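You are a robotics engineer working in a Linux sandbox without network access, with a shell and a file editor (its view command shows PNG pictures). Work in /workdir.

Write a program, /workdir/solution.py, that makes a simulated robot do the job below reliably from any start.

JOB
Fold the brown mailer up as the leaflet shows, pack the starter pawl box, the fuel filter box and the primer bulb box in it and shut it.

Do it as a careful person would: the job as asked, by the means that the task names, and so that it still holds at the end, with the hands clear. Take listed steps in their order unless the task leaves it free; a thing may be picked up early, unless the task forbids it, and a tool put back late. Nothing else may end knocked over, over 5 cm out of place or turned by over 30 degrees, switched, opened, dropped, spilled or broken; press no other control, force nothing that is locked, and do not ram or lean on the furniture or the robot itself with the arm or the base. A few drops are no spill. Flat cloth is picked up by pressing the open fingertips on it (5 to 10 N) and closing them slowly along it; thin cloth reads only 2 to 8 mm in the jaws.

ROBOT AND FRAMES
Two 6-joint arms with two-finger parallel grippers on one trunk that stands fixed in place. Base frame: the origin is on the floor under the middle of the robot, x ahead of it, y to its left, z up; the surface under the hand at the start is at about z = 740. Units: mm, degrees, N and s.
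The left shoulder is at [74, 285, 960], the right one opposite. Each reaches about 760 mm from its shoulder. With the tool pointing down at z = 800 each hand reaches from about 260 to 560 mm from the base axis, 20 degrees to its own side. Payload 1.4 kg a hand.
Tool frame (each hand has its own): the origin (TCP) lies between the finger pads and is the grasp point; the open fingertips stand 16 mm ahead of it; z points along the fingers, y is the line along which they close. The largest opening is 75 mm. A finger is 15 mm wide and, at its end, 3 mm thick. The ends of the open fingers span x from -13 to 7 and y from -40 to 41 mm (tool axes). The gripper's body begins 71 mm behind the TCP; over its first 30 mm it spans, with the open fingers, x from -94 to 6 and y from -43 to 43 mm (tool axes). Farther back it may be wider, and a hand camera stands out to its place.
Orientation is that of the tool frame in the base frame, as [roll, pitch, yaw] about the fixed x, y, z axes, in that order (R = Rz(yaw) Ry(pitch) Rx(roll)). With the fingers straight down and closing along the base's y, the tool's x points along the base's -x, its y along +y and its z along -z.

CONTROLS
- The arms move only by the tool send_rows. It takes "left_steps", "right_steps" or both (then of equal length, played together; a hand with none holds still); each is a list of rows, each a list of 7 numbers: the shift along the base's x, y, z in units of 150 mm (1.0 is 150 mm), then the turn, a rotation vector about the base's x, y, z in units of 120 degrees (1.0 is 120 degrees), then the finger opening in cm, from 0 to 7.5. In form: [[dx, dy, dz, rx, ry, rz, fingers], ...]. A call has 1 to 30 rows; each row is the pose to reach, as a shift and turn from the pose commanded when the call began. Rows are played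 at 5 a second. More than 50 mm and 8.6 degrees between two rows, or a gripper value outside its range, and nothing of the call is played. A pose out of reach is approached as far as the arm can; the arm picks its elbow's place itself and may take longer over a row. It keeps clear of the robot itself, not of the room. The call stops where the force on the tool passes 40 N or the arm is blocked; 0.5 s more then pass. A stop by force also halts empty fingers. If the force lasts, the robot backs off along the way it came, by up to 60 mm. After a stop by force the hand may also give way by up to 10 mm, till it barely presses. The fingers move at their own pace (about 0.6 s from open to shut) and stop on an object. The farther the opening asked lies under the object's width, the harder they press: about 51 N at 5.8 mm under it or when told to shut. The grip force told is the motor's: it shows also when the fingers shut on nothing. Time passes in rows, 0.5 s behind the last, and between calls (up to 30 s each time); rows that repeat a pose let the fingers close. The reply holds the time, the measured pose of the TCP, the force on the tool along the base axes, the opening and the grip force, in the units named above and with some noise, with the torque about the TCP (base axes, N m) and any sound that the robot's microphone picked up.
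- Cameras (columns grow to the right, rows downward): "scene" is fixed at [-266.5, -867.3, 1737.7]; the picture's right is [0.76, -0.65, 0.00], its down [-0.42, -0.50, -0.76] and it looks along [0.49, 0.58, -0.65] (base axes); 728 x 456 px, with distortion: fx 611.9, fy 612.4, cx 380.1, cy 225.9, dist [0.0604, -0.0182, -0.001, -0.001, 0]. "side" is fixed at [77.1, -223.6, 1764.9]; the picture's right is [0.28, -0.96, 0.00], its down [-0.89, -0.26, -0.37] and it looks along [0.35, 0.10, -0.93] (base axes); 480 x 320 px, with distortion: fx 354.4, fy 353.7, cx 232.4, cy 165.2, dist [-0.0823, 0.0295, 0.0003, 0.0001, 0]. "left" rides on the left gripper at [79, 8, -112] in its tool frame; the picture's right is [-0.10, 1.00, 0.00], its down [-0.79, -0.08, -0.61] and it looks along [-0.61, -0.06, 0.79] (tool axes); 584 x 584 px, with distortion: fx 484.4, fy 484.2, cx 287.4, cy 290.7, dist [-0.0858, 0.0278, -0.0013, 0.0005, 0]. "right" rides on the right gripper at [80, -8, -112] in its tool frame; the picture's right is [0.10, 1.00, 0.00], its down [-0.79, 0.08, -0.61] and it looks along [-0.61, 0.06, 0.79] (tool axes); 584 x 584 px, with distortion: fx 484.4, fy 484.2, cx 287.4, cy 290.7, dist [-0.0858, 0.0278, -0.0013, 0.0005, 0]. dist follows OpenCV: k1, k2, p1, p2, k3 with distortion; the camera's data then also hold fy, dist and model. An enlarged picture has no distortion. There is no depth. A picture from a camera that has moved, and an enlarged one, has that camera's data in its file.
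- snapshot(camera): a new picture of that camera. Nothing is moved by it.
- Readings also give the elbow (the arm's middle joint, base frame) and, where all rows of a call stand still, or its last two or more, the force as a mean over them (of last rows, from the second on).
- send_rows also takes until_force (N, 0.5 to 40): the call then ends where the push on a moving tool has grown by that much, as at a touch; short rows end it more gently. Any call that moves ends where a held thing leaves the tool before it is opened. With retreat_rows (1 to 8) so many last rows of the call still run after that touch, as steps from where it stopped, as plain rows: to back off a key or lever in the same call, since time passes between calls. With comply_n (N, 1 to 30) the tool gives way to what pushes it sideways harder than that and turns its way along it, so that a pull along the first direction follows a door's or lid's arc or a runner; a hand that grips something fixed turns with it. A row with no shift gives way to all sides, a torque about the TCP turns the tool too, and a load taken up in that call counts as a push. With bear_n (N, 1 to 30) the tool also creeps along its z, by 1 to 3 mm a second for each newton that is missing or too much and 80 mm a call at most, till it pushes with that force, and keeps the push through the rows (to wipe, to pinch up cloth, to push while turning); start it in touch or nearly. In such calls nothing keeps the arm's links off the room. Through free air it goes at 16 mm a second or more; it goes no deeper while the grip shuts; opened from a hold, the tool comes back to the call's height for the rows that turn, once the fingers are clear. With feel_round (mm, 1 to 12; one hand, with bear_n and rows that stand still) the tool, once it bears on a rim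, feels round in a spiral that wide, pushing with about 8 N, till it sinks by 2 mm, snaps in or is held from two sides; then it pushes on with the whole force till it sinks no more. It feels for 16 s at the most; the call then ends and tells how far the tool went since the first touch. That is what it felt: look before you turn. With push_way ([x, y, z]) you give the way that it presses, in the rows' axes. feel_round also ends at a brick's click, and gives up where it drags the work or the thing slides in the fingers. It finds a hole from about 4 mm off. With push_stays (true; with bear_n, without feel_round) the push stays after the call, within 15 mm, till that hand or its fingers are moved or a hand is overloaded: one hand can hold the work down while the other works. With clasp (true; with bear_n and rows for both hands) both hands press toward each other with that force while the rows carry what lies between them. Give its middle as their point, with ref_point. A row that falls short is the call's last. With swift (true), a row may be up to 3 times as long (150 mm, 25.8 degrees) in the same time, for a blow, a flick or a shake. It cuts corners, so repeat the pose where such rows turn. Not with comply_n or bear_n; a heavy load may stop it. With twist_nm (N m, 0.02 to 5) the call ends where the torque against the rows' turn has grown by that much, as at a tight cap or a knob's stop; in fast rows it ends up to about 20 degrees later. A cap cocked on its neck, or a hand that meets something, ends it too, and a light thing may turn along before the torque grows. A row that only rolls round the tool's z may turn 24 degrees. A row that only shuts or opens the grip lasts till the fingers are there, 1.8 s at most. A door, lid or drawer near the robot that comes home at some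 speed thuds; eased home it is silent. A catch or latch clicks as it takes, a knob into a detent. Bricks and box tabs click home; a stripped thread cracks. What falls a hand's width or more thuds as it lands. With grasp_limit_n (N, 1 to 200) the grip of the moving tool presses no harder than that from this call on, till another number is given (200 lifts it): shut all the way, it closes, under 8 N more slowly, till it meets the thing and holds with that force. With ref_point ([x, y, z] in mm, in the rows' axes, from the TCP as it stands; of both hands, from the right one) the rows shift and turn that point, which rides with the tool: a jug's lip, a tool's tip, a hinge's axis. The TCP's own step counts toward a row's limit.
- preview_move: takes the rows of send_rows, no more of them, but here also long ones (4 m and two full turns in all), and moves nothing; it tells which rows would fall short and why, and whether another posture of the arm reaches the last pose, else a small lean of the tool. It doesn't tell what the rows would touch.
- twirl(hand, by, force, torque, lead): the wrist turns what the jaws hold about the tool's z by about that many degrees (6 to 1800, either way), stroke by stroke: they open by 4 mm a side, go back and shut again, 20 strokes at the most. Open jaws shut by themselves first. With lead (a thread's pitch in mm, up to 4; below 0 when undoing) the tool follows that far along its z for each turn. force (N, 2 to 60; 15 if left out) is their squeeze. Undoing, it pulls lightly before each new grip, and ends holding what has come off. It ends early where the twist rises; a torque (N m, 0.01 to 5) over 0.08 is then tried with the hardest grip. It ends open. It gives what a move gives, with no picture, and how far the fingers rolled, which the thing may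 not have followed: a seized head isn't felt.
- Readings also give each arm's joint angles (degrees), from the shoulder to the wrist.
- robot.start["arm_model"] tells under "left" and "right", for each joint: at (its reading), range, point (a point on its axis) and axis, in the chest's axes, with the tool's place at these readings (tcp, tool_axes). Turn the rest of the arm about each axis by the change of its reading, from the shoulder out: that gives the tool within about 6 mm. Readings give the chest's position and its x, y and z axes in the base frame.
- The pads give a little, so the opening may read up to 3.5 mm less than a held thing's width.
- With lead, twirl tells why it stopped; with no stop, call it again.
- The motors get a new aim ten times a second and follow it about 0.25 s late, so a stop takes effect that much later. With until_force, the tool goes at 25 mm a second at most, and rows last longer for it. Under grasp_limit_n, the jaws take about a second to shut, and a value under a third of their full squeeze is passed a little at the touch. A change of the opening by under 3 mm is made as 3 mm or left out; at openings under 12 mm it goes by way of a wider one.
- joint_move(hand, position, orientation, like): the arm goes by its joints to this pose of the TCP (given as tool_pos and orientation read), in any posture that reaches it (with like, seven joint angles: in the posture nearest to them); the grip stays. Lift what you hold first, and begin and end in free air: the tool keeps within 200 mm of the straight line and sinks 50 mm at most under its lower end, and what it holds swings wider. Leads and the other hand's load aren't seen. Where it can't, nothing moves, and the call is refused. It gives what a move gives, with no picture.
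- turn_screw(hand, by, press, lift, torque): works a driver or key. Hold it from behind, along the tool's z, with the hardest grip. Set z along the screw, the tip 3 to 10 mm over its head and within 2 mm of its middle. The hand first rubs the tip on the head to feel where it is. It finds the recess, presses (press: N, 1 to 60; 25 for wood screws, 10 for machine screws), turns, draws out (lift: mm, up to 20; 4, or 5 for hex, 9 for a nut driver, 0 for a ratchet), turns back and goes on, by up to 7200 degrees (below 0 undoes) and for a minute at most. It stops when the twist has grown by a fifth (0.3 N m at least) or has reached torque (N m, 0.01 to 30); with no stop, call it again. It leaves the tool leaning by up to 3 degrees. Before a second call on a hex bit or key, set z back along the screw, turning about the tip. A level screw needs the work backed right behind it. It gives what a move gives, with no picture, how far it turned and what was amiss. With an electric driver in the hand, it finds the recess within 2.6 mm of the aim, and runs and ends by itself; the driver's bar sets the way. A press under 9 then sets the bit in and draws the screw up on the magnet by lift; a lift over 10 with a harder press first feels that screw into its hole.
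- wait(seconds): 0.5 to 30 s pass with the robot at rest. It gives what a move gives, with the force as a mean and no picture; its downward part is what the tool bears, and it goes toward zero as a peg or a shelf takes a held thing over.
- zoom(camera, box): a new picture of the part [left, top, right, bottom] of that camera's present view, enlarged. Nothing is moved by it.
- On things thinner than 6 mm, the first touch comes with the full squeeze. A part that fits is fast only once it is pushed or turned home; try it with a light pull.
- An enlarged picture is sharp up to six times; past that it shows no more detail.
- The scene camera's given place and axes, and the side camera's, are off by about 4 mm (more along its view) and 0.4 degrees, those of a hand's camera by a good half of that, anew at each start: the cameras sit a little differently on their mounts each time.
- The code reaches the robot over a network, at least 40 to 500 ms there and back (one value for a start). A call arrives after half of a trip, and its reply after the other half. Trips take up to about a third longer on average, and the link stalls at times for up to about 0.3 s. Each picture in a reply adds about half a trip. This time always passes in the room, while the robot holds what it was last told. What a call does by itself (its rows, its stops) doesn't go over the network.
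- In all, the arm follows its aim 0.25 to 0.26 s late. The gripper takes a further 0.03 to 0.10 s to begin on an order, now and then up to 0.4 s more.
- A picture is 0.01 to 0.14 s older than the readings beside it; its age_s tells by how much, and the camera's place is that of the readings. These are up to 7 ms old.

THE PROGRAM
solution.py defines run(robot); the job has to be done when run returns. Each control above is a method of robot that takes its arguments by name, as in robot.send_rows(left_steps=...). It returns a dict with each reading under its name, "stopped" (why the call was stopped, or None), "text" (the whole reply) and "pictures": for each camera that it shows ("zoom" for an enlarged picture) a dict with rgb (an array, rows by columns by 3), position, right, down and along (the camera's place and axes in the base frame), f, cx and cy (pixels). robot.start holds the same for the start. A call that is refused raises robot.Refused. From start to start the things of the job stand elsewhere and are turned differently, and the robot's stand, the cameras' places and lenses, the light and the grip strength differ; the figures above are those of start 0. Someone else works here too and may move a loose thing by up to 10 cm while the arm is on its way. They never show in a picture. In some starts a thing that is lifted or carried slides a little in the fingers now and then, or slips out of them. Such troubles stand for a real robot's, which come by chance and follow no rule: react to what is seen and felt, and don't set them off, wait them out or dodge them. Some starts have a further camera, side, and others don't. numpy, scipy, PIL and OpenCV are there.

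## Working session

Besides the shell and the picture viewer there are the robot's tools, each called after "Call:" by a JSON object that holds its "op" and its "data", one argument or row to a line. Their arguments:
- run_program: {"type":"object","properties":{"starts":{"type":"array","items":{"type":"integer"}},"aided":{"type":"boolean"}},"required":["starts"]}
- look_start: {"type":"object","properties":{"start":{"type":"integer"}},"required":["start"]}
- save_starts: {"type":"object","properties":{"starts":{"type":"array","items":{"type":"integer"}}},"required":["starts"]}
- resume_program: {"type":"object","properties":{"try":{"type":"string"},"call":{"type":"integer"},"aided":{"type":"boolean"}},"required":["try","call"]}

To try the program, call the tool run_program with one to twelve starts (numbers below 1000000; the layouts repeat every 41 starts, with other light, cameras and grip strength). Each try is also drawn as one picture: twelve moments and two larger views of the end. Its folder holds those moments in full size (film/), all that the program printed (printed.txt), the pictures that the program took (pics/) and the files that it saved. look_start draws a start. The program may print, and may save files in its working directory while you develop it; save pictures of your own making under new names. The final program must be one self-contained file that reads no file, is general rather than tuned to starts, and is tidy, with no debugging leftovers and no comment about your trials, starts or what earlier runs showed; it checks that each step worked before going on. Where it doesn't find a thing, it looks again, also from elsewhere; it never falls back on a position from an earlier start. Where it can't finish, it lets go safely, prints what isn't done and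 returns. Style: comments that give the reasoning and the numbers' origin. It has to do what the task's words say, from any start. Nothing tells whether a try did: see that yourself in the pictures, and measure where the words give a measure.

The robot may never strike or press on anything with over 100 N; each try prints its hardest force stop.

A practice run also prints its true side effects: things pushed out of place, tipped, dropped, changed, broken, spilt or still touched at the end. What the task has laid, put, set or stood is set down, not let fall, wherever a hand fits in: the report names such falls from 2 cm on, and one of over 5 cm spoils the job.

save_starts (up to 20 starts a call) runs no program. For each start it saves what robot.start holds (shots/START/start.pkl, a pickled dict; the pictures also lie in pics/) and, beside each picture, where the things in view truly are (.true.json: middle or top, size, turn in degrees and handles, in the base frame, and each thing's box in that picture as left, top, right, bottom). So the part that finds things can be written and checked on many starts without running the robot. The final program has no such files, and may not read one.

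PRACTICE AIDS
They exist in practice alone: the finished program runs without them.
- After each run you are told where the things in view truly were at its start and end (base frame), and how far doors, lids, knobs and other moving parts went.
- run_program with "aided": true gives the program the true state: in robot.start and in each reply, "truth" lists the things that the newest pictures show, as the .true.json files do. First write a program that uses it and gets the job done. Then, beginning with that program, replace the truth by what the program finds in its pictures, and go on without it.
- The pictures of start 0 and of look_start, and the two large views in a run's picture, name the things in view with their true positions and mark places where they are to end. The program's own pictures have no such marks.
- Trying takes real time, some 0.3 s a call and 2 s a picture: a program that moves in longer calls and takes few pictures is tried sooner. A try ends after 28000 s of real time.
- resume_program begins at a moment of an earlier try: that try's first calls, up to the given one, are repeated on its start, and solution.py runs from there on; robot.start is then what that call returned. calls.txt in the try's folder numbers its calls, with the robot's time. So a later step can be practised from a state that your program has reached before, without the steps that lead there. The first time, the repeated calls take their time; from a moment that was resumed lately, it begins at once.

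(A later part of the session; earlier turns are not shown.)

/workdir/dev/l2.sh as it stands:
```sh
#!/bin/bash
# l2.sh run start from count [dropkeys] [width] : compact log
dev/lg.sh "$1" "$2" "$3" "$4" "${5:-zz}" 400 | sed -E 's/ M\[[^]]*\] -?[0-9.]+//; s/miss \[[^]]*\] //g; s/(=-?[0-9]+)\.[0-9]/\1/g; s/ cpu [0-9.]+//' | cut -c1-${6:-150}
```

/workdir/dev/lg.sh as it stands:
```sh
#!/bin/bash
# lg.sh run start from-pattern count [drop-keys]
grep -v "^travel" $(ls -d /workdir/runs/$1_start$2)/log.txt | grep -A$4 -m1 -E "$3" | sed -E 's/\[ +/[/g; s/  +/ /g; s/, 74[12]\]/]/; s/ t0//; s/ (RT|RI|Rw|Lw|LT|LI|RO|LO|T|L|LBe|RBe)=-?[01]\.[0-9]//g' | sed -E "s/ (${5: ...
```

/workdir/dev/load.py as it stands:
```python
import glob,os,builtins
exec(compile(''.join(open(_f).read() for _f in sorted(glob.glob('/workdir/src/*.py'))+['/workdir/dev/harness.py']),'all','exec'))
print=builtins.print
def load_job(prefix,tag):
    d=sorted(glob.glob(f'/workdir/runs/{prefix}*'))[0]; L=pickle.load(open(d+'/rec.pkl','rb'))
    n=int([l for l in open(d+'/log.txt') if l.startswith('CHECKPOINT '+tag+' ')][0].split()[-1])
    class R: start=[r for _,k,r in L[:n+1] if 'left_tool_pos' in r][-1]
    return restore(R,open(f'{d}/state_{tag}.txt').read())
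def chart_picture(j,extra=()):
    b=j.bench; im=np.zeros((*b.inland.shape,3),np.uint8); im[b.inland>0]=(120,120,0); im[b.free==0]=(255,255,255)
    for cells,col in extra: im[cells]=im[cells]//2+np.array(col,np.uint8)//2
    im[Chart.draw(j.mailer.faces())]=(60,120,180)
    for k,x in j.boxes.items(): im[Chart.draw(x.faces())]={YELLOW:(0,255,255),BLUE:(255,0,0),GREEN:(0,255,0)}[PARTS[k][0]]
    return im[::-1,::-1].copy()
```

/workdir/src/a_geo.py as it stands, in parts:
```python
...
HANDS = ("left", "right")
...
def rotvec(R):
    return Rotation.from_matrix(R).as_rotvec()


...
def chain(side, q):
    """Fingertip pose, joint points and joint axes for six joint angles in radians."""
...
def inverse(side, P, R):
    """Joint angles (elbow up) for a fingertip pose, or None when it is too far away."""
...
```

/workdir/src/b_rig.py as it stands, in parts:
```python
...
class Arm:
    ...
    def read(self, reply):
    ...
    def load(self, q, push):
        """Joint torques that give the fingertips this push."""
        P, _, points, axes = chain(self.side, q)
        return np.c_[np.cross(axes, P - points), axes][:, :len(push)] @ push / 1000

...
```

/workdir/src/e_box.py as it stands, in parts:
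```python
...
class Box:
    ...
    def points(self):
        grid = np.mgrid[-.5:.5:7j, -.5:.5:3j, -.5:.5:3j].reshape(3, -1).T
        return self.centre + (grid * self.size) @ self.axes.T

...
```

```bash
cd /workdir; cat > dev/lag.py <<'EOF'
import pickle,numpy as np,sys,glob
exec(open('/workdir/dev/load.py').read())
np.set_printoptions(precision=1,suppress=True)
def commanded(L):
    cmd={}
    for i,(n,k,r) in enumerate(L):
        if n=='joint_move': cmd[k['hand']]=np.array(k['position']),Rotation.from_euler('xyz',k['orientation'],degrees=True).as_matrix()
        if n=='send_rows':
            for h in HANDS:
                if h+'_steps' in k:
                    x=np.array(k[h+'_steps'][-1]); P,R=cmd[h]; cmd[h]=P+150*x[:3],Rotation.from_rotvec(np.radians(120*x[3:6])).as_matrix()@R
            if len(cmd)==2: yield i,r,dict(cmd)
            if r['stopped']: return
def big(side,P,R):
    q=inverse(side,P+16*R[:,2],R); P,R,points,_=chain(side,q)
    b=np.array([[90,10*side,-139,48],[-12,45,-72,59],[-12,-45,-72,59],[0,37,-13,47],[0,-37,-13,47]])
    return np.vstack([P+b[:,:3]@R.T,points[[4,3]]]),np.r_[b[:,3],69,82],q
if __name__=='__main__':
  for d in sorted(glob.glob(f'/workdir/runs/{sys.argv[1]}*')):
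    L=pickle.load(open(d+'/rec.pkl','rb')); rows=[]; near=[]
    for i,r,cmd in commanded(L):
        B={}
        for h,s in zip(HANDS,(1,-1)):
            P,R=cmd[h]; Rm=Rotation.from_euler('xyz',r[h+'_orientation'],degrees=True).as_matrix(); B[h]=big(s,P,R)
            qm=inverse(s,np.array(r[h+'_tool_pos'])+16*Rm[:,2],Rm)
            rows.append((np.linalg.norm(P-r[h+'_tool_pos']),np.degrees(np.linalg.norm(rotvec(R@Rm.T))),i,h[0],np.degrees(B[h][2]-qm),bool(r['stopped'])))
        D=np.linalg.norm(B['left'][0][:,None]-B['right'][0],axis=2)-B['left'][1][:,None]-B['right'][1]
        near.append((round(D.min()),i,tuple(map(int,np.unravel_index(D.argmin(),D.shape))),'reach' in r['text']))
    rows=[x for x in rows if not x[5]]
    print(d[-2:],*[f'{x[0]:.0f}mm {x[1]:.0f}deg @{x[2]}{x[3]} {x[4]}' for x in sorted(rows,key=lambda x:-x[0])[:1]],'|',[n for n in sorted(near)[:4]])
EOF
python3 dev/lag.py 087; python3 dev/lag.py 083
```

```text
42 102mm 21deg @111l [ -4.1  -2.5  -2.7 -10.4 -14.1  -4.6] | [(-71, 179, (4, 3), False), (-69, 178, (4, 3), False), (-61, 107, (4, 1), False), (-53, 163, (2, 3), False)]
43 102mm 19deg @111l [ -4.5  -2.4  -2.6  -7.6 -14.8  -4.2] | [(-75, 108, (4, 1), False), (-75, 116, (4, 1), False), (-67, 191, (4, 3), False), (-65, 190, (4, 3), False)]
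45 99mm 20deg @114l [ -3.9  -2.5  -2.9  -9.6 -14.   -4.5] | [(-64, 184, (4, 3), False), (-63, 110, (4, 1), False), (-61, 183, (4, 3), False), (-49, 168, (2, 3), False)]
46 105mm 21deg @107l [ -3.7  -2.9  -2.8 -10.7 -13.2  -4.1] | [(-48, 106, (4, 1), False), (-38, 108, (4, 6), False), (-35, 107, (2, 6), False), (-8, 104, (4, 1), False)]
47 97mm 16deg @120r [  0.3   6.7   2.1   2.7 -12.8  -2.8] | [(-72, 122, (4, 1), False), (-70, 214, (4, 3), False), (-69, 197, (4, 3), False), (-68, 198, (4, 3), False)]
49 93mm 17deg @119r [ 4.9 -1.9 -1.7 -3.6 15.8  4.6] | [(-66, 115, (2, 3), False), (-59, 191, (4, 3), False), (-58, 209, (4, 3), False), (-57, 192, (4, 3), False)]
51 97mm 17deg @140r [ 5.4 -2.1 -0.9 -2.9 16.2  4.8] | [(-70, 135, (2, 3), False), (-59, 228, (4, 3), False), (-57, 210, (4, 3), False), (-56, 211, (4, 3), False)]
52 104mm 21deg @101r [ 4.2 -2.5 -2.7 -8.9 15.1  4.2] | [(-68, 171, (4, 3), False), (-65, 170, (4, 3), False), (-57, 98, (2, 3), False), (-50, 155, (4, 1), False)]
41 103mm 20deg @108l [ -4.1  -2.4  -3.2  -9.1 -14.6  -4.7] | [(-71, 180, (4, 3), False), (-71, 197, (4, 3), False), (-68, 179, (4, 3), False), (-68, 196, (4, 3), False)]
44 98mm 19deg @124r [ 4.4 -2.1 -2.8 -7.2 14.8  4.5] | [(-66, 195, (4, 3), False), (-66, 212, (4, 3), False), (-63, 194, (4, 3), False), (-63, 211, (4, 3), False)]
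48 108mm 22deg @96l [ -3.8  -2.7  -3.3 -10.7 -13.8  -4.3] | [(-65, 165, (4, 3), False), (-62, 164, (4, 3), False), (-54, 92, (4, 1), False), (-44, 149, (2, 3), False)]
51 58mm 10deg @107r [1.9 1.7 3.4 4.7 1.8 1.4] | [(58, 39, (2, 6), False), (61, 30, (6, 3), False), (69, 49, (4, 1), False), (81, 41, (1, 6), False)]
```

```bash
cd /workdir; for s in 42 43 47 49 52; do echo "== $s edges: $(grep -c '^edge' runs/087_start$s/log.txt)"; dev/l2.sh 087 $s "^edge" 7 "zz" | grep -E "^(edge|crack)" | sed -E 's/ [lr] \[[^]]*\]//; s/ o[0-9]+//; s/ (R|L)[A-Za-z]+=[-0-9]+//g' | tr '\n' '|' | cut -c1-420; echo; done
```

```text
== 42 edges: 2
edge F[0.2 14.2 -4.8] |crack 5 2 r66.2 F[0.1 14.3 0.9] F=3|crack 10 9 r66.5 F[0.1 14.9 1.4] F=10|crack 15 13 r66.4 F[0.1 15.2 1.5] F=15|crack 20 15 r66.1 F[0.1 15.3 0.8] F=17|crack 25 18 r66.0 F[0.2 15.1 1.1] F=20|crack 30 24 r65.7 F[0.1 15.3 -0.7] F=26|crack 35 28 r65.3 F[0.1 15.2 -1.4] F=29|

== 43 edges: 3
edge F[-0. 13.7 -3.6] |crack 5 4 r63.9 F[-0.2 14. 1.4] F=3|crack 10 8 r64.0 F[-0.2 14.4 2.5] F=8|crack 15 11 r63.9 F[-0. 14.7 2.9] F=11|crack 20 62 r22.6 F[-0.1 7.6 1.5] |edge F[-0.1 13.6 -4.9] |crack 5 3 r61.0 F[-0.1 13.6 1.6] F=2|crack 10 12 r61.0 F[-0.1 14. 2.3] F=10|

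== 47 edges: 2
edge F[-0. 14. -4.4] |crack 5 3 r61.2 F[0. 14.1 1.4] F=2|crack 10 11 r61.5 F[-0. 14.6 1.3] F=9|crack 15 15 r61.4 F[0. 15. 1.6] F=13|crack 20 16 r61.3 F[0.2 15.1 1.6] F=14|crack 25 19 r61.3 F[0.5 15.2 1.7] F=17|crack 30 24 r61.3 F[0.3 15.3 -1. ] F=23|crack 35 28 r61.4 F[0.4 15.3 -1.8] F=26|

== 49 edges: 2
edge F[-0.3 14.2 -4.8] |crack 5 3 r64.8 F[-0.4 14. 2.5] F=3|crack 10 9 r65.1 F[-0.3 14.6 2.4] F=9|crack 15 12 r65.1 F[-0.3 15.1 2.6] F=13|crack 20 14 r65.0 F[-0.5 15.2 2.5] F=14|crack 25 18 r64.8 F[-0.4 15.4 1.1] F=18|crack 30 22 r64.4 F[-0.4 15.4 0.1] F=22|crack 35 22 r64.6 F[-0.6 15.4 0.1] F=22|

== 52 edges: 2
edge F[0. 14.2 -4.1] |crack 5 1 r64.3 F[-0.2 13.9 3.5] F=1|crack 10 10 r65.1 F[0.1 14.8 2.5] F=10|crack 15 12 r65.0 F[-0.1 15.1 3.2] F=12|crack 20 14 r64.6 F[-0.4 15. 3.1] F=14|crack 25 17 r64.3 F[-0.6 15. 2.6] F=17|crack 30 21 r64.2 F[-0.5 15.1 1.6] F=20|crack 35 23 r63.9 F[-0.6 15. 0.6] F=23|
```

```bash
cd /workdir && wc -l src/*.py && cat src/a_geo.py src/b_rig.py
```

```text
   201 src/a_geo.py
   231 src/b_rig.py
    99 src/c_card.py
   253 src/d_cam.py
   210 src/e_box.py
   263 src/f_job.py
    98 src/fa_plan.py
   322 src/g_fold.py
   110 src/h_lid.py
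   184 src/i_pack.py
   152 src/k_run.py
  2123 total
from functools import partial

import cv2
import numpy as np
from scipy.optimize import least_squares
from scipy.spatial import cKDTree
from scipy.spatial.transform import Rotation

BENCH = 740.0
UP = np.array([0.0, 0.0, 1.0])
BACKWARD = np.array([-1.0, 0.0, 0.0])
HANDS = ("left", "right")
TAGS = {"left": "L", "right": "R"}


class Trouble(Exception):
    """A step did not work and could not be put right."""


# ---------------------------------------------------------------- geometry

def unit(v):
    v = np.asarray(v, float)
    return v / np.linalg.norm(v)


def turn(axis, degrees):
    return cv2.Rodrigues(unit(axis) * np.radians(degrees))[0]


def rotvec(R):
    return Rotation.from_matrix(R).as_rotvec()


def sind(a):
    return np.sin(np.radians(a))


def cosd(a):
    return np.cos(np.radians(a))


def wrap(a, period=360.0):
    return (a + period / 2) % period - period / 2


def cross(a, b):
    return np.array([a[1] * b[2] - a[2] * b[1], a[2] * b[0] - a[0] * b[2], a[0] * b[1] - a[1] * b[0]])


def heading(degrees):
    return np.array([cosd(degrees), sind(degrees), 0])


def partner(name):
    return "left" if name == "right" else "right"


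def tool_axes(z, x=None, y=None):
    """Tool orientation with the fingers along z and its x (or y) as near to the given one as can be."""
    z = unit(z)
    if x is None:
        x = cross(y, z)
    x = unit(np.asarray(x, float) - np.dot(x, z) * z)
    return np.stack([x, cross(z, x), z], 1)


# ---------------------------------------------------------------- one arm

# Link lengths from robot.start["arm_model"]. Poses are those of the fingertips' middle, 16 mm ahead of the TCP.
SHOULDER_OUT, UPPER_ARM, FOREARM, FOREARM_DROP, WRIST, TIP_ALONG, TIP_ASIDE = 20, 264, 245, 60, 74, 182.3, 44
TIP_AHEAD = 16.0


def mount_point(side):
    return np.array([60.0, 300.0 * side, 960.0])


def chain(side, q):
    """Fingertip pose, joint points and joint axes for six joint angles in radians."""
    out = np.array([np.cos(q[0]), np.sin(q[0]), 0])
    across = np.array([-out[1], out[0], 0])

    def ray(a):
        return np.sin(a) * out + np.cos(a) * UP

    base = mount_point(side)
    shoulder = base + SHOULDER_OUT * out
    elbow = shoulder + UPPER_ARM * ray(q[1])
    knuckle = elbow + FOREARM * ray(q[1] + q[2]) + FOREARM_DROP * ray(q[1] + q[2] - np.pi / 2)
    link = ray(q[1] + q[2] + q[3])
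    wrist = knuckle + WRIST * link
    z = np.cos(q[4]) * link + np.sin(q[4]) * across
    x0 = cross(across, link)
    x = np.cos(q[5]) * x0 + np.sin(q[5]) * cross(z, x0)
    return (wrist + TIP_ASIDE * x + TIP_ALONG * z, np.stack([x, cross(z, x), z], 1),
            np.array([base, shoulder, elbow, knuckle, wrist, wrist]),
            np.array([UP, across, across, across, -x0, z]))


def inverse(side, P, R):
    """Joint angles (elbow up) for a fingertip pose, or None when it is too far away."""
    w = P - TIP_ASIDE * R[:, 0] - TIP_ALONG * R[:, 2] - mount_point(side)
    swing = np.arctan2(w[1], w[0])
    out = np.array([np.cos(swing), np.sin(swing), 0])
    across = np.array([-out[1], out[0], 0])
    z = R[:, 2]
    pitch = np.arctan2(-z @ out, -z[2])
    link = -np.sin(pitch) * out - np.cos(pitch) * UP
    knuckle = w - WRIST * link
    r, h = knuckle @ out - SHOULDER_OUT, knuckle[2]
    span, fore = np.hypot(r, h), np.hypot(FOREARM, FOREARM_DROP)
    if not 60 < span < UPPER_ARM + fore:
        return None
    lift = np.arctan2(r, h) - np.arccos((UPPER_ARM ** 2 + span ** 2 - fore ** 2) / (2 * UPPER_ARM * span))
    bend = np.arccos((span ** 2 - UPPER_ARM ** 2 - fore ** 2) / (2 * UPPER_ARM * fore)) + np.arctan2(FOREARM_DROP, FOREARM)
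    x0 = cross(across, link)
    return np.array([swing, lift, bend, pitch - lift - bend + np.pi, np.arcsin(np.clip(z @ across, -1, 1)),
                     np.arctan2(cross(x0, R[:, 0]) @ z, x0 @ R[:, 0])])


# Joint ranges from the arm model; the swing is kept to the front and the elbow off its straight end.
LOW = np.radians([-110, -60, 22, -88, -88, -118])
HIGH = np.radians([110, 115, 172, 88, 88, 118])


def margin(q):
    """Degrees left to the nearest joint limit (negative beyond it)."""
    return -90.0 if q is None else float(np.degrees(np.minimum(q - LOW, HIGH - q).min()))


def body_clearance(side, q):
    """Room (mm) left before the robot refuses a pose as too near its own chest plate or column.

    The balls round the hand and the two boxes were fitted to preview_move's answers; they hold to about 7 mm.
    """
    P, R, points, _ = chain(side, q)
    balls = np.array([[90, 10 * side, -139, 48], [-12, 45, -72, 59], [-12, -45, -72, 59], [0, 37, -13, 47], [0, -37, -13, 47]])
    centres, radii = np.vstack([P + balls[:, :3] @ R.T, points[[4, 3]]]), np.r_[balls[:, 3], 69, 82]
    return min((np.linalg.norm(np.maximum(np.maximum(low - centres, centres - high), 0), axis=1) - radii).min()
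               for low, high in np.array([[[-200, -416, 814], [130, 416, 840]], [[-200, -40, 0], [5, 40, 2000]]]))


# Balls (x, y, z, radius in the fingertips' frame) that cover a finger and the rest of the hand, measured in pictures.
FINGER_BALLS = np.array([(0, 2, -5, 6), (-8, 4, -22, 13), (-9, 9, -42, 16), (-34, 9, -50, 14), (-8, 13, -66, 16),
                         (-45, 13, -68, 16), (-80, 13, -73, 17)], float)
HAND_BALLS = np.array([(x, y, -87, 18) for x in (-9, -44, -79) for y in (-27, 27)] + [
    (-44, 0, -125, 31), (-44, 0, -160, 31), (-82, 0, -110, 19), (20, 2, -135, 7), (50, 5, -135, 7), (86, 8, -137, 19)], float)


def arm_balls(side, q, opening):
    """Centres and radii of balls that cover the hand, the wrist with its motor and the forearm."""
    P, R, points, axes = chain(side, q)
    finger = FINGER_BALLS + [0, opening / 2, 0, 0]
    balls = np.vstack([finger, finger * [1, -1, 1, 1], HAND_BALLS * [1, side, 1, 1]])
    wrist = points[4] + np.outer([0, 38, 74], axes[4])
    forearm = np.linspace(points[3], points[2], 6)
    return np.vstack([P + balls[:, :3] @ R.T, wrist, forearm]), np.r_[balls[:, 3], 36, 35, 35, 50, [42] * 5]


def weight_torques(side, q):
    """Rough joint torques (N m) from the links' own weight, which bends the arm a little."""
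    P, R, points, axes = chain(side, q)
    masses = ((1.2, (points[1] + points[2]) / 2, 1), (1.0, (points[2] + points[3]) / 2, 2),
              (0.4, points[4], 3), (0.9, P + R @ [-35, 0, -116], 5))
    torques = np.zeros(6)
    for mass, at, last in masses:
        arm = at - points[:last + 1]
        torques[:last + 1] += 9.81e-3 * mass * (arm[:, 0] * axes[:last + 1, 1] - arm[:, 1] * axes[:last + 1, 0])
    return torques


class ArmModel:
    """Maps the joint readings of one arm to where its fingertips and camera truly are.

    The numbers are: six joint zero errors, a shift and a tilt of the whole arm, six joint flexibilities (degrees
    per N m), and a shift and a turn of the camera on its mount. Their means and spreads were measured by fitting
    this model to hand-camera pictures of the flat blank.
    """

    MEAN = np.array([0, 0, 0, 0, 0, 0, 0, 0, -2, 0, -1.25, 0, .06, .10, .55, .8, .7, 0, 0, 0, 0, 0, 0])
    SPREAD = np.array([1, .7, .7, 3, 3, 4, 8, 6, 4, .3, .3, .001, .03, .04, .15, .25, .4, 2, 2, 1.5, .2, .2, .2])
    PLAY = np.radians([.12, .02, 0, .02, .03, .05])  # gear play: the link trails its motor by this much

    def __init__(self, side, numbers=None):
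        self.side = side
        x = self.numbers = self.MEAN.copy() if numbers is None else numbers
        self.zero, self.shift, self.flex = np.radians(x[:6]), x[6:9], np.radians(x[11:17])
        self.tilt = Rotation.from_rotvec(np.radians([x[9], x[10], 0])).as_matrix()
        self.camera_shift, self.camera_turn = x[17:20], Rotation.from_rotvec(np.radians(x[20:23])).as_matrix()

    def pose(self, q, way=0, torques=None):
        torques = weight_torques(self.side, q) if torques is None else torques
        P, R = chain(self.side, q + self.zero + self.flex * torques - self.PLAY * way)[:2]
        base = mount_point(self.side)
        return base + self.tilt @ (P - base) + self.shift, self.tilt @ R

    def joints(self, P, R):
        base = mount_point(self.side)
        q = inverse(self.side, base + self.tilt.T @ (P - self.shift - base), self.tilt.T @ R)
        return None if q is None else q - self.zero - self.flex * weight_torques(self.side, q - self.zero)


# ---------------------------------------------------------------- moving the arms

# The joints act as springs (N m per radian) behind some friction (the angle by which each trails its aim).
STIFFNESS = np.array([80.0, 80, 80, 10, 10, 10])
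FRICTION = np.radians([.23, .7, .45, .45, .45, .33])
OPEN = 75.0


class Step:
    """A point on a hand's way: fingertip place, tool axes, opening, and the force to exert there."""

    def __init__(self, P=None, R=None, opening=None, push=(0, 0, 0), finger=0, moment=(0, 0, 0)):
        self.P = None if P is None else np.asarray(P, float)
        self.push = np.r_[push, moment] if len(push) == 3 else push
        self.R, self.opening, self.finger = R, opening, finger


class Arm:
    def __init__(self, name):
        self.name, self.side = name, 1 if name == "left" else -1
        self.model = ArmModel(self.side)
        self.q = self.goal = self.aim = None  # joint angles: as read, as wanted, as commanded
        self.way, self.moved = np.zeros(6), np.zeros(6)
        self.step = None
        self.opening = self.gap = OPEN
        self.adrift = False  # after a stop, the aim is known only roughly
        self.holding = None

    def read(self, reply):
        R = Rotation.from_euler("xyz", reply[self.name + "_orientation"], degrees=True).as_matrix()
        self.read_pose = np.array(reply[self.name + "_tool_pos"]) + TIP_AHEAD * R[:, 2], R
        q = inverse(self.side, *self.read_pose)
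        if q is None:
            a = np.array(reply[self.name + "_joint angles"])
            q = np.radians([-self.side * a[0], a[1], a[3], a[4], self.side * (a[5] - 90), -self.side * a[6]])
        if self.q is not None:
            self.moved = np.where(abs(q - self.q) > np.radians(.1), np.sign(q - self.q), self.moved)
        self.q, self.gap = q, reply[self.name + "_opening"]
        self.force = np.array(reply[self.name + "_ft_force"])

    def pose(self):
        return self.model.pose(self.q, self.moved, weight_torques(self.side, self.q) - self.strain())

    def strain(self):
        """Joint torques beyond friction: what the arm presses with."""
        if self.aim is None:
            return np.zeros(6)
        lag = self.aim - self.q
        return STIFFNESS * (lag - np.clip(lag, -FRICTION, FRICTION))

    def push(self):
        """The force at the fingertips that best explains the strain."""
        P, _, points, axes = chain(self.side, self.q)
        scatter = STIFFNESS * FRICTION
        return np.linalg.lstsq(np.cross(axes, P - points) / 1000 / scatter[:, None], self.strain() / scatter, rcond=None)[0]

    def load(self, q, push):
        """Joint torques that give the fingertips this push."""
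        P, _, points, axes = chain(self.side, q)
        return np.c_[np.cross(axes, P - points), axes][:, :len(push)] @ push / 1000

    def give(self, way):
        """How many mm the fingertips yield for each newton along this way."""
        torques = self.load(self.q, way)
        return 1000 * torques @ (torques * (1 / STIFFNESS + self.model.flex))

    def command(self, q, push):
        """The aim that brings the joints to q: ahead of it by their friction and by the spring the push needs."""
        change = q - self.goal
        moving = abs(change) > np.radians(.08)
        self.way = np.where(moving, np.sign(change), self.way)
        self.goal = np.where(moving, q, self.goal)
        give = self.load(q, push) * (1 / STIFFNESS + self.model.flex)
        aim = q + self.way * (FRICTION + ArmModel.PLAY) + give
        short = 4 - body_clearance(self.side, aim)
        if 0 < short < 40:
            P, R = chain(self.side, aim)[:2]
            aim = inverse(self.side, P - short * BACKWARD, R)
        return np.clip(aim, LOW + np.radians(.7), HIGH - np.radians(.7))


class Rig:
    """Both arms, moved in true coordinates."""

    def __init__(self, robot):
        self.robot = robot
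        self.arms = {name: Arm(name) for name in HANDS}
        self.heard = []
        self.take(robot.start)

    def take(self, reply):
        self.reply = reply
        for arm in self.arms.values():
            arm.read(reply)
        self.heard += [line for line in reply["text"].split("\n") if line.startswith("heard")]

    def wait(self, seconds):
        self.take(self.robot.wait(seconds=seconds))

    def jump(self, name, P, R):
        """Go by the joints through free air; this also tells exactly what the arm's aim is."""
        arm = self.arms[name]
        q = arm.model.joints(np.asarray(P, float), R)
        tip, axes = chain(arm.side, q)[:2]
        a = np.degrees(q)
        self.take(self.robot.joint_move(
            hand=name, position=(tip - TIP_AHEAD * axes[:, 2]).tolist(),
            orientation=Rotation.from_matrix(axes).as_euler("xyz", degrees=True).tolist(),
            like=[-arm.side * a[0], a[1], 0, a[2], a[3], 90 + arm.side * a[4], -arm.side * a[5]]))
        arm.goal, arm.aim, arm.way, arm.adrift = q, q, np.zeros(6), False
        arm.step = Step(np.asarray(P, float), R, arm.opening)

    def move(self, speed=20.0, pause=0, by_joints=False, **ways):
        """Lead the hands through their steps together, at about `speed` mm a row. Tells whether all was played."""
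        options = {k: ways.pop(k) for k in list(ways) if k not in HANDS}
        ways = {name: way if isinstance(way, list) else [way] for name, way in ways.items()}
        rows = {name: [] for name in ways}
        for k in range(max(len(way) for way in ways.values())):
            legs = {name: self.leg(name, way[min(k, len(way) - 1)]) for name, way in ways.items()}
            count = max(self.length(name, *leg, speed, by_joints) for name, leg in legs.items())
            for name, (a, b) in legs.items():
                arm = self.arms[name]
                for f in np.arange(1, count + 1) / count:
                    if by_joints:
                        q = (1 - f) * self.solve(name, a.P, a.R) + f * self.solve(name, b.P, b.R)
                    else:
                        R = Rotation.from_rotvec(f * rotvec(b.R @ a.R.T)).as_matrix() @ a.R
                        q = self.solve(name, a.P + f * (b.P - a.P), R)
                    rows[name].append((arm.command(q, a.push + f * (b.push - a.push)), b.opening))
                arm.step = b
        return self.play({name: r + r[-1:] * pause for name, r in rows.items()}, **options)

    def lead(self, name, steps, most=20.0, **options):
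        """Follow steps under a load that is only roughly known: each is aimed beyond by what the last ones fell short."""
        beyond = np.zeros(3)
        for step in steps:
            self.move(**{name: Step(step.P + beyond, step.R, step.opening, step.push, step.finger)}, **options)
            self.note(f'lead {beyond}', name)
            beyond = beyond - .7 * (self.miss(name) + beyond)
            beyond *= min(1, most / np.linalg.norm(beyond))

    def leg(self, name, step):
        a = self.arms[name].step
        R = a.R if step.R is None else step.R
        opening = a.opening if step.opening is None else step.opening
        P = a.P if step.P is None else np.asarray(step.P, float) - step.finger * opening / 2 * R[:, 1]
        return a, Step(P, R, opening, step.push)

    def length(self, name, a, b, speed, by_joints):
        far = np.linalg.norm(b.P - a.P) + 2.5 * np.linalg.norm(b.push[:3] - a.push[:3])
        angle = np.linalg.norm(rotvec(b.R @ a.R.T))
        if by_joints:
            angle = abs(self.solve(name, a.P, a.R) - self.solve(name, b.P, b.R)).max()
        return int(max(1, np.ceil(far / speed), np.ceil(np.degrees(angle) / min(7, speed / 3))))

    def solve(self, name, P, R):
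        q = self.arms[name].model.joints(P, R)
        if margin(q) < -3:
            raise Trouble(f"the {name} hand cannot reach {np.round(P)}")
        return np.clip(q, LOW + np.radians(1), HIGH - np.radians(1))

    def play(self, rows, **options):
        """Send joint aims as rows, split so that none exceeds the 50 mm and 8.6 degrees allowed."""
        def tcp(name, q):
            P, R = chain(self.arms[name].side, q)[:2]
            return P - TIP_AHEAD * R[:, 2], R

        fine = {name: [] for name in rows}
        before = {name: self.arms[name].aim for name in rows}
        for k in range(len(next(iter(rows.values())))):
            ends = [(tcp(name, before[name]), tcp(name, rows[name][k][0])) for name in rows]
            count = int(max(max(np.linalg.norm(b[0] - a[0]) / 44, np.linalg.norm(rotvec(b[1] @ a[1].T)) / .13) for a, b in ends)) + 1
            for name in rows:
                q, opening = rows[name][k]
                fine[name] += [(before[name] + (q - before[name]) * i / count, opening) for i in range(1, count + 1)]
                before[name] = q
        for first in range(0, len(next(iter(fine.values()))), 30):
            steps = {}
            for name, part in fine.items():
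                arm, part = self.arms[name], part[first:first + 30]
                P0, R0 = tcp(name, arm.aim)
                poses = [(*tcp(name, q), opening) for q, opening in part]
                steps[name + "_steps"] = [[*((P - P0) / 150).tolist(), *(np.degrees(rotvec(R @ R0.T)) / 120).tolist(), float(opening) / 10]
                                          for P, R, opening in poses]
                arm.aim, arm.opening = part[-1]
            try:
                self.take(self.robot.send_rows(**steps, **options))
            except self.robot.Refused as refusal:
                self.lose_track()
                raise Trouble(f"a move was refused: {refusal}")
            stopped = self.reply["stopped"] or ("out of reach" if "out of reach" in self.reply["text"] else None)
            if stopped:
                self.lose_track()
                if "left the tool" in stopped:
                    return False
                raise Trouble(f"a move was stopped: {stopped}")
        return True

    def lose_track(self):
        """After a stop each arm's aim is about where it stands."""
        for arm in self.arms.values():
            arm.goal, arm.aim, arm.way, arm.adrift = arm.q, arm.q, np.zeros(6), True
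            arm.step = Step(*arm.pose(), arm.opening)

    def miss(self, name):
        """How far the fingertips are from where they were sent."""
        arm = self.arms[name]
        return arm.pose()[0] - arm.step.P

    def settle(self, *names, within=1.5, tries=4):
        """In free air: nudge the joints until the fingertips are where they were sent.

        Friction scatters, so a nudge starts out too weak and grows only for a joint that has not got there.
        """
        effort = {name: np.zeros(6) for name in names}
        for _ in range(tries):
            rows = {}
            for name in names:
                arm = self.arms[name]
                if np.linalg.norm(self.miss(name)) < within:
                    continue
                arm.goal = self.solve(name, arm.step.P, arm.step.R)
                error = arm.goal + ArmModel.PLAY * arm.moved - arm.q
                way = np.sign(error) * (abs(error) > np.radians([.1, .1, .1, .15, .15, .3]))
                arm.way = effort[name] = way * np.where(way * effort[name] > 0, abs(effort[name]) + .3, .75)
                rows[name] = [(np.where(way == 0, arm.q, arm.goal + arm.way * (FRICTION + ArmModel.PLAY)), arm.opening)]
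            if not rows:
                return
            self.play(rows)
```

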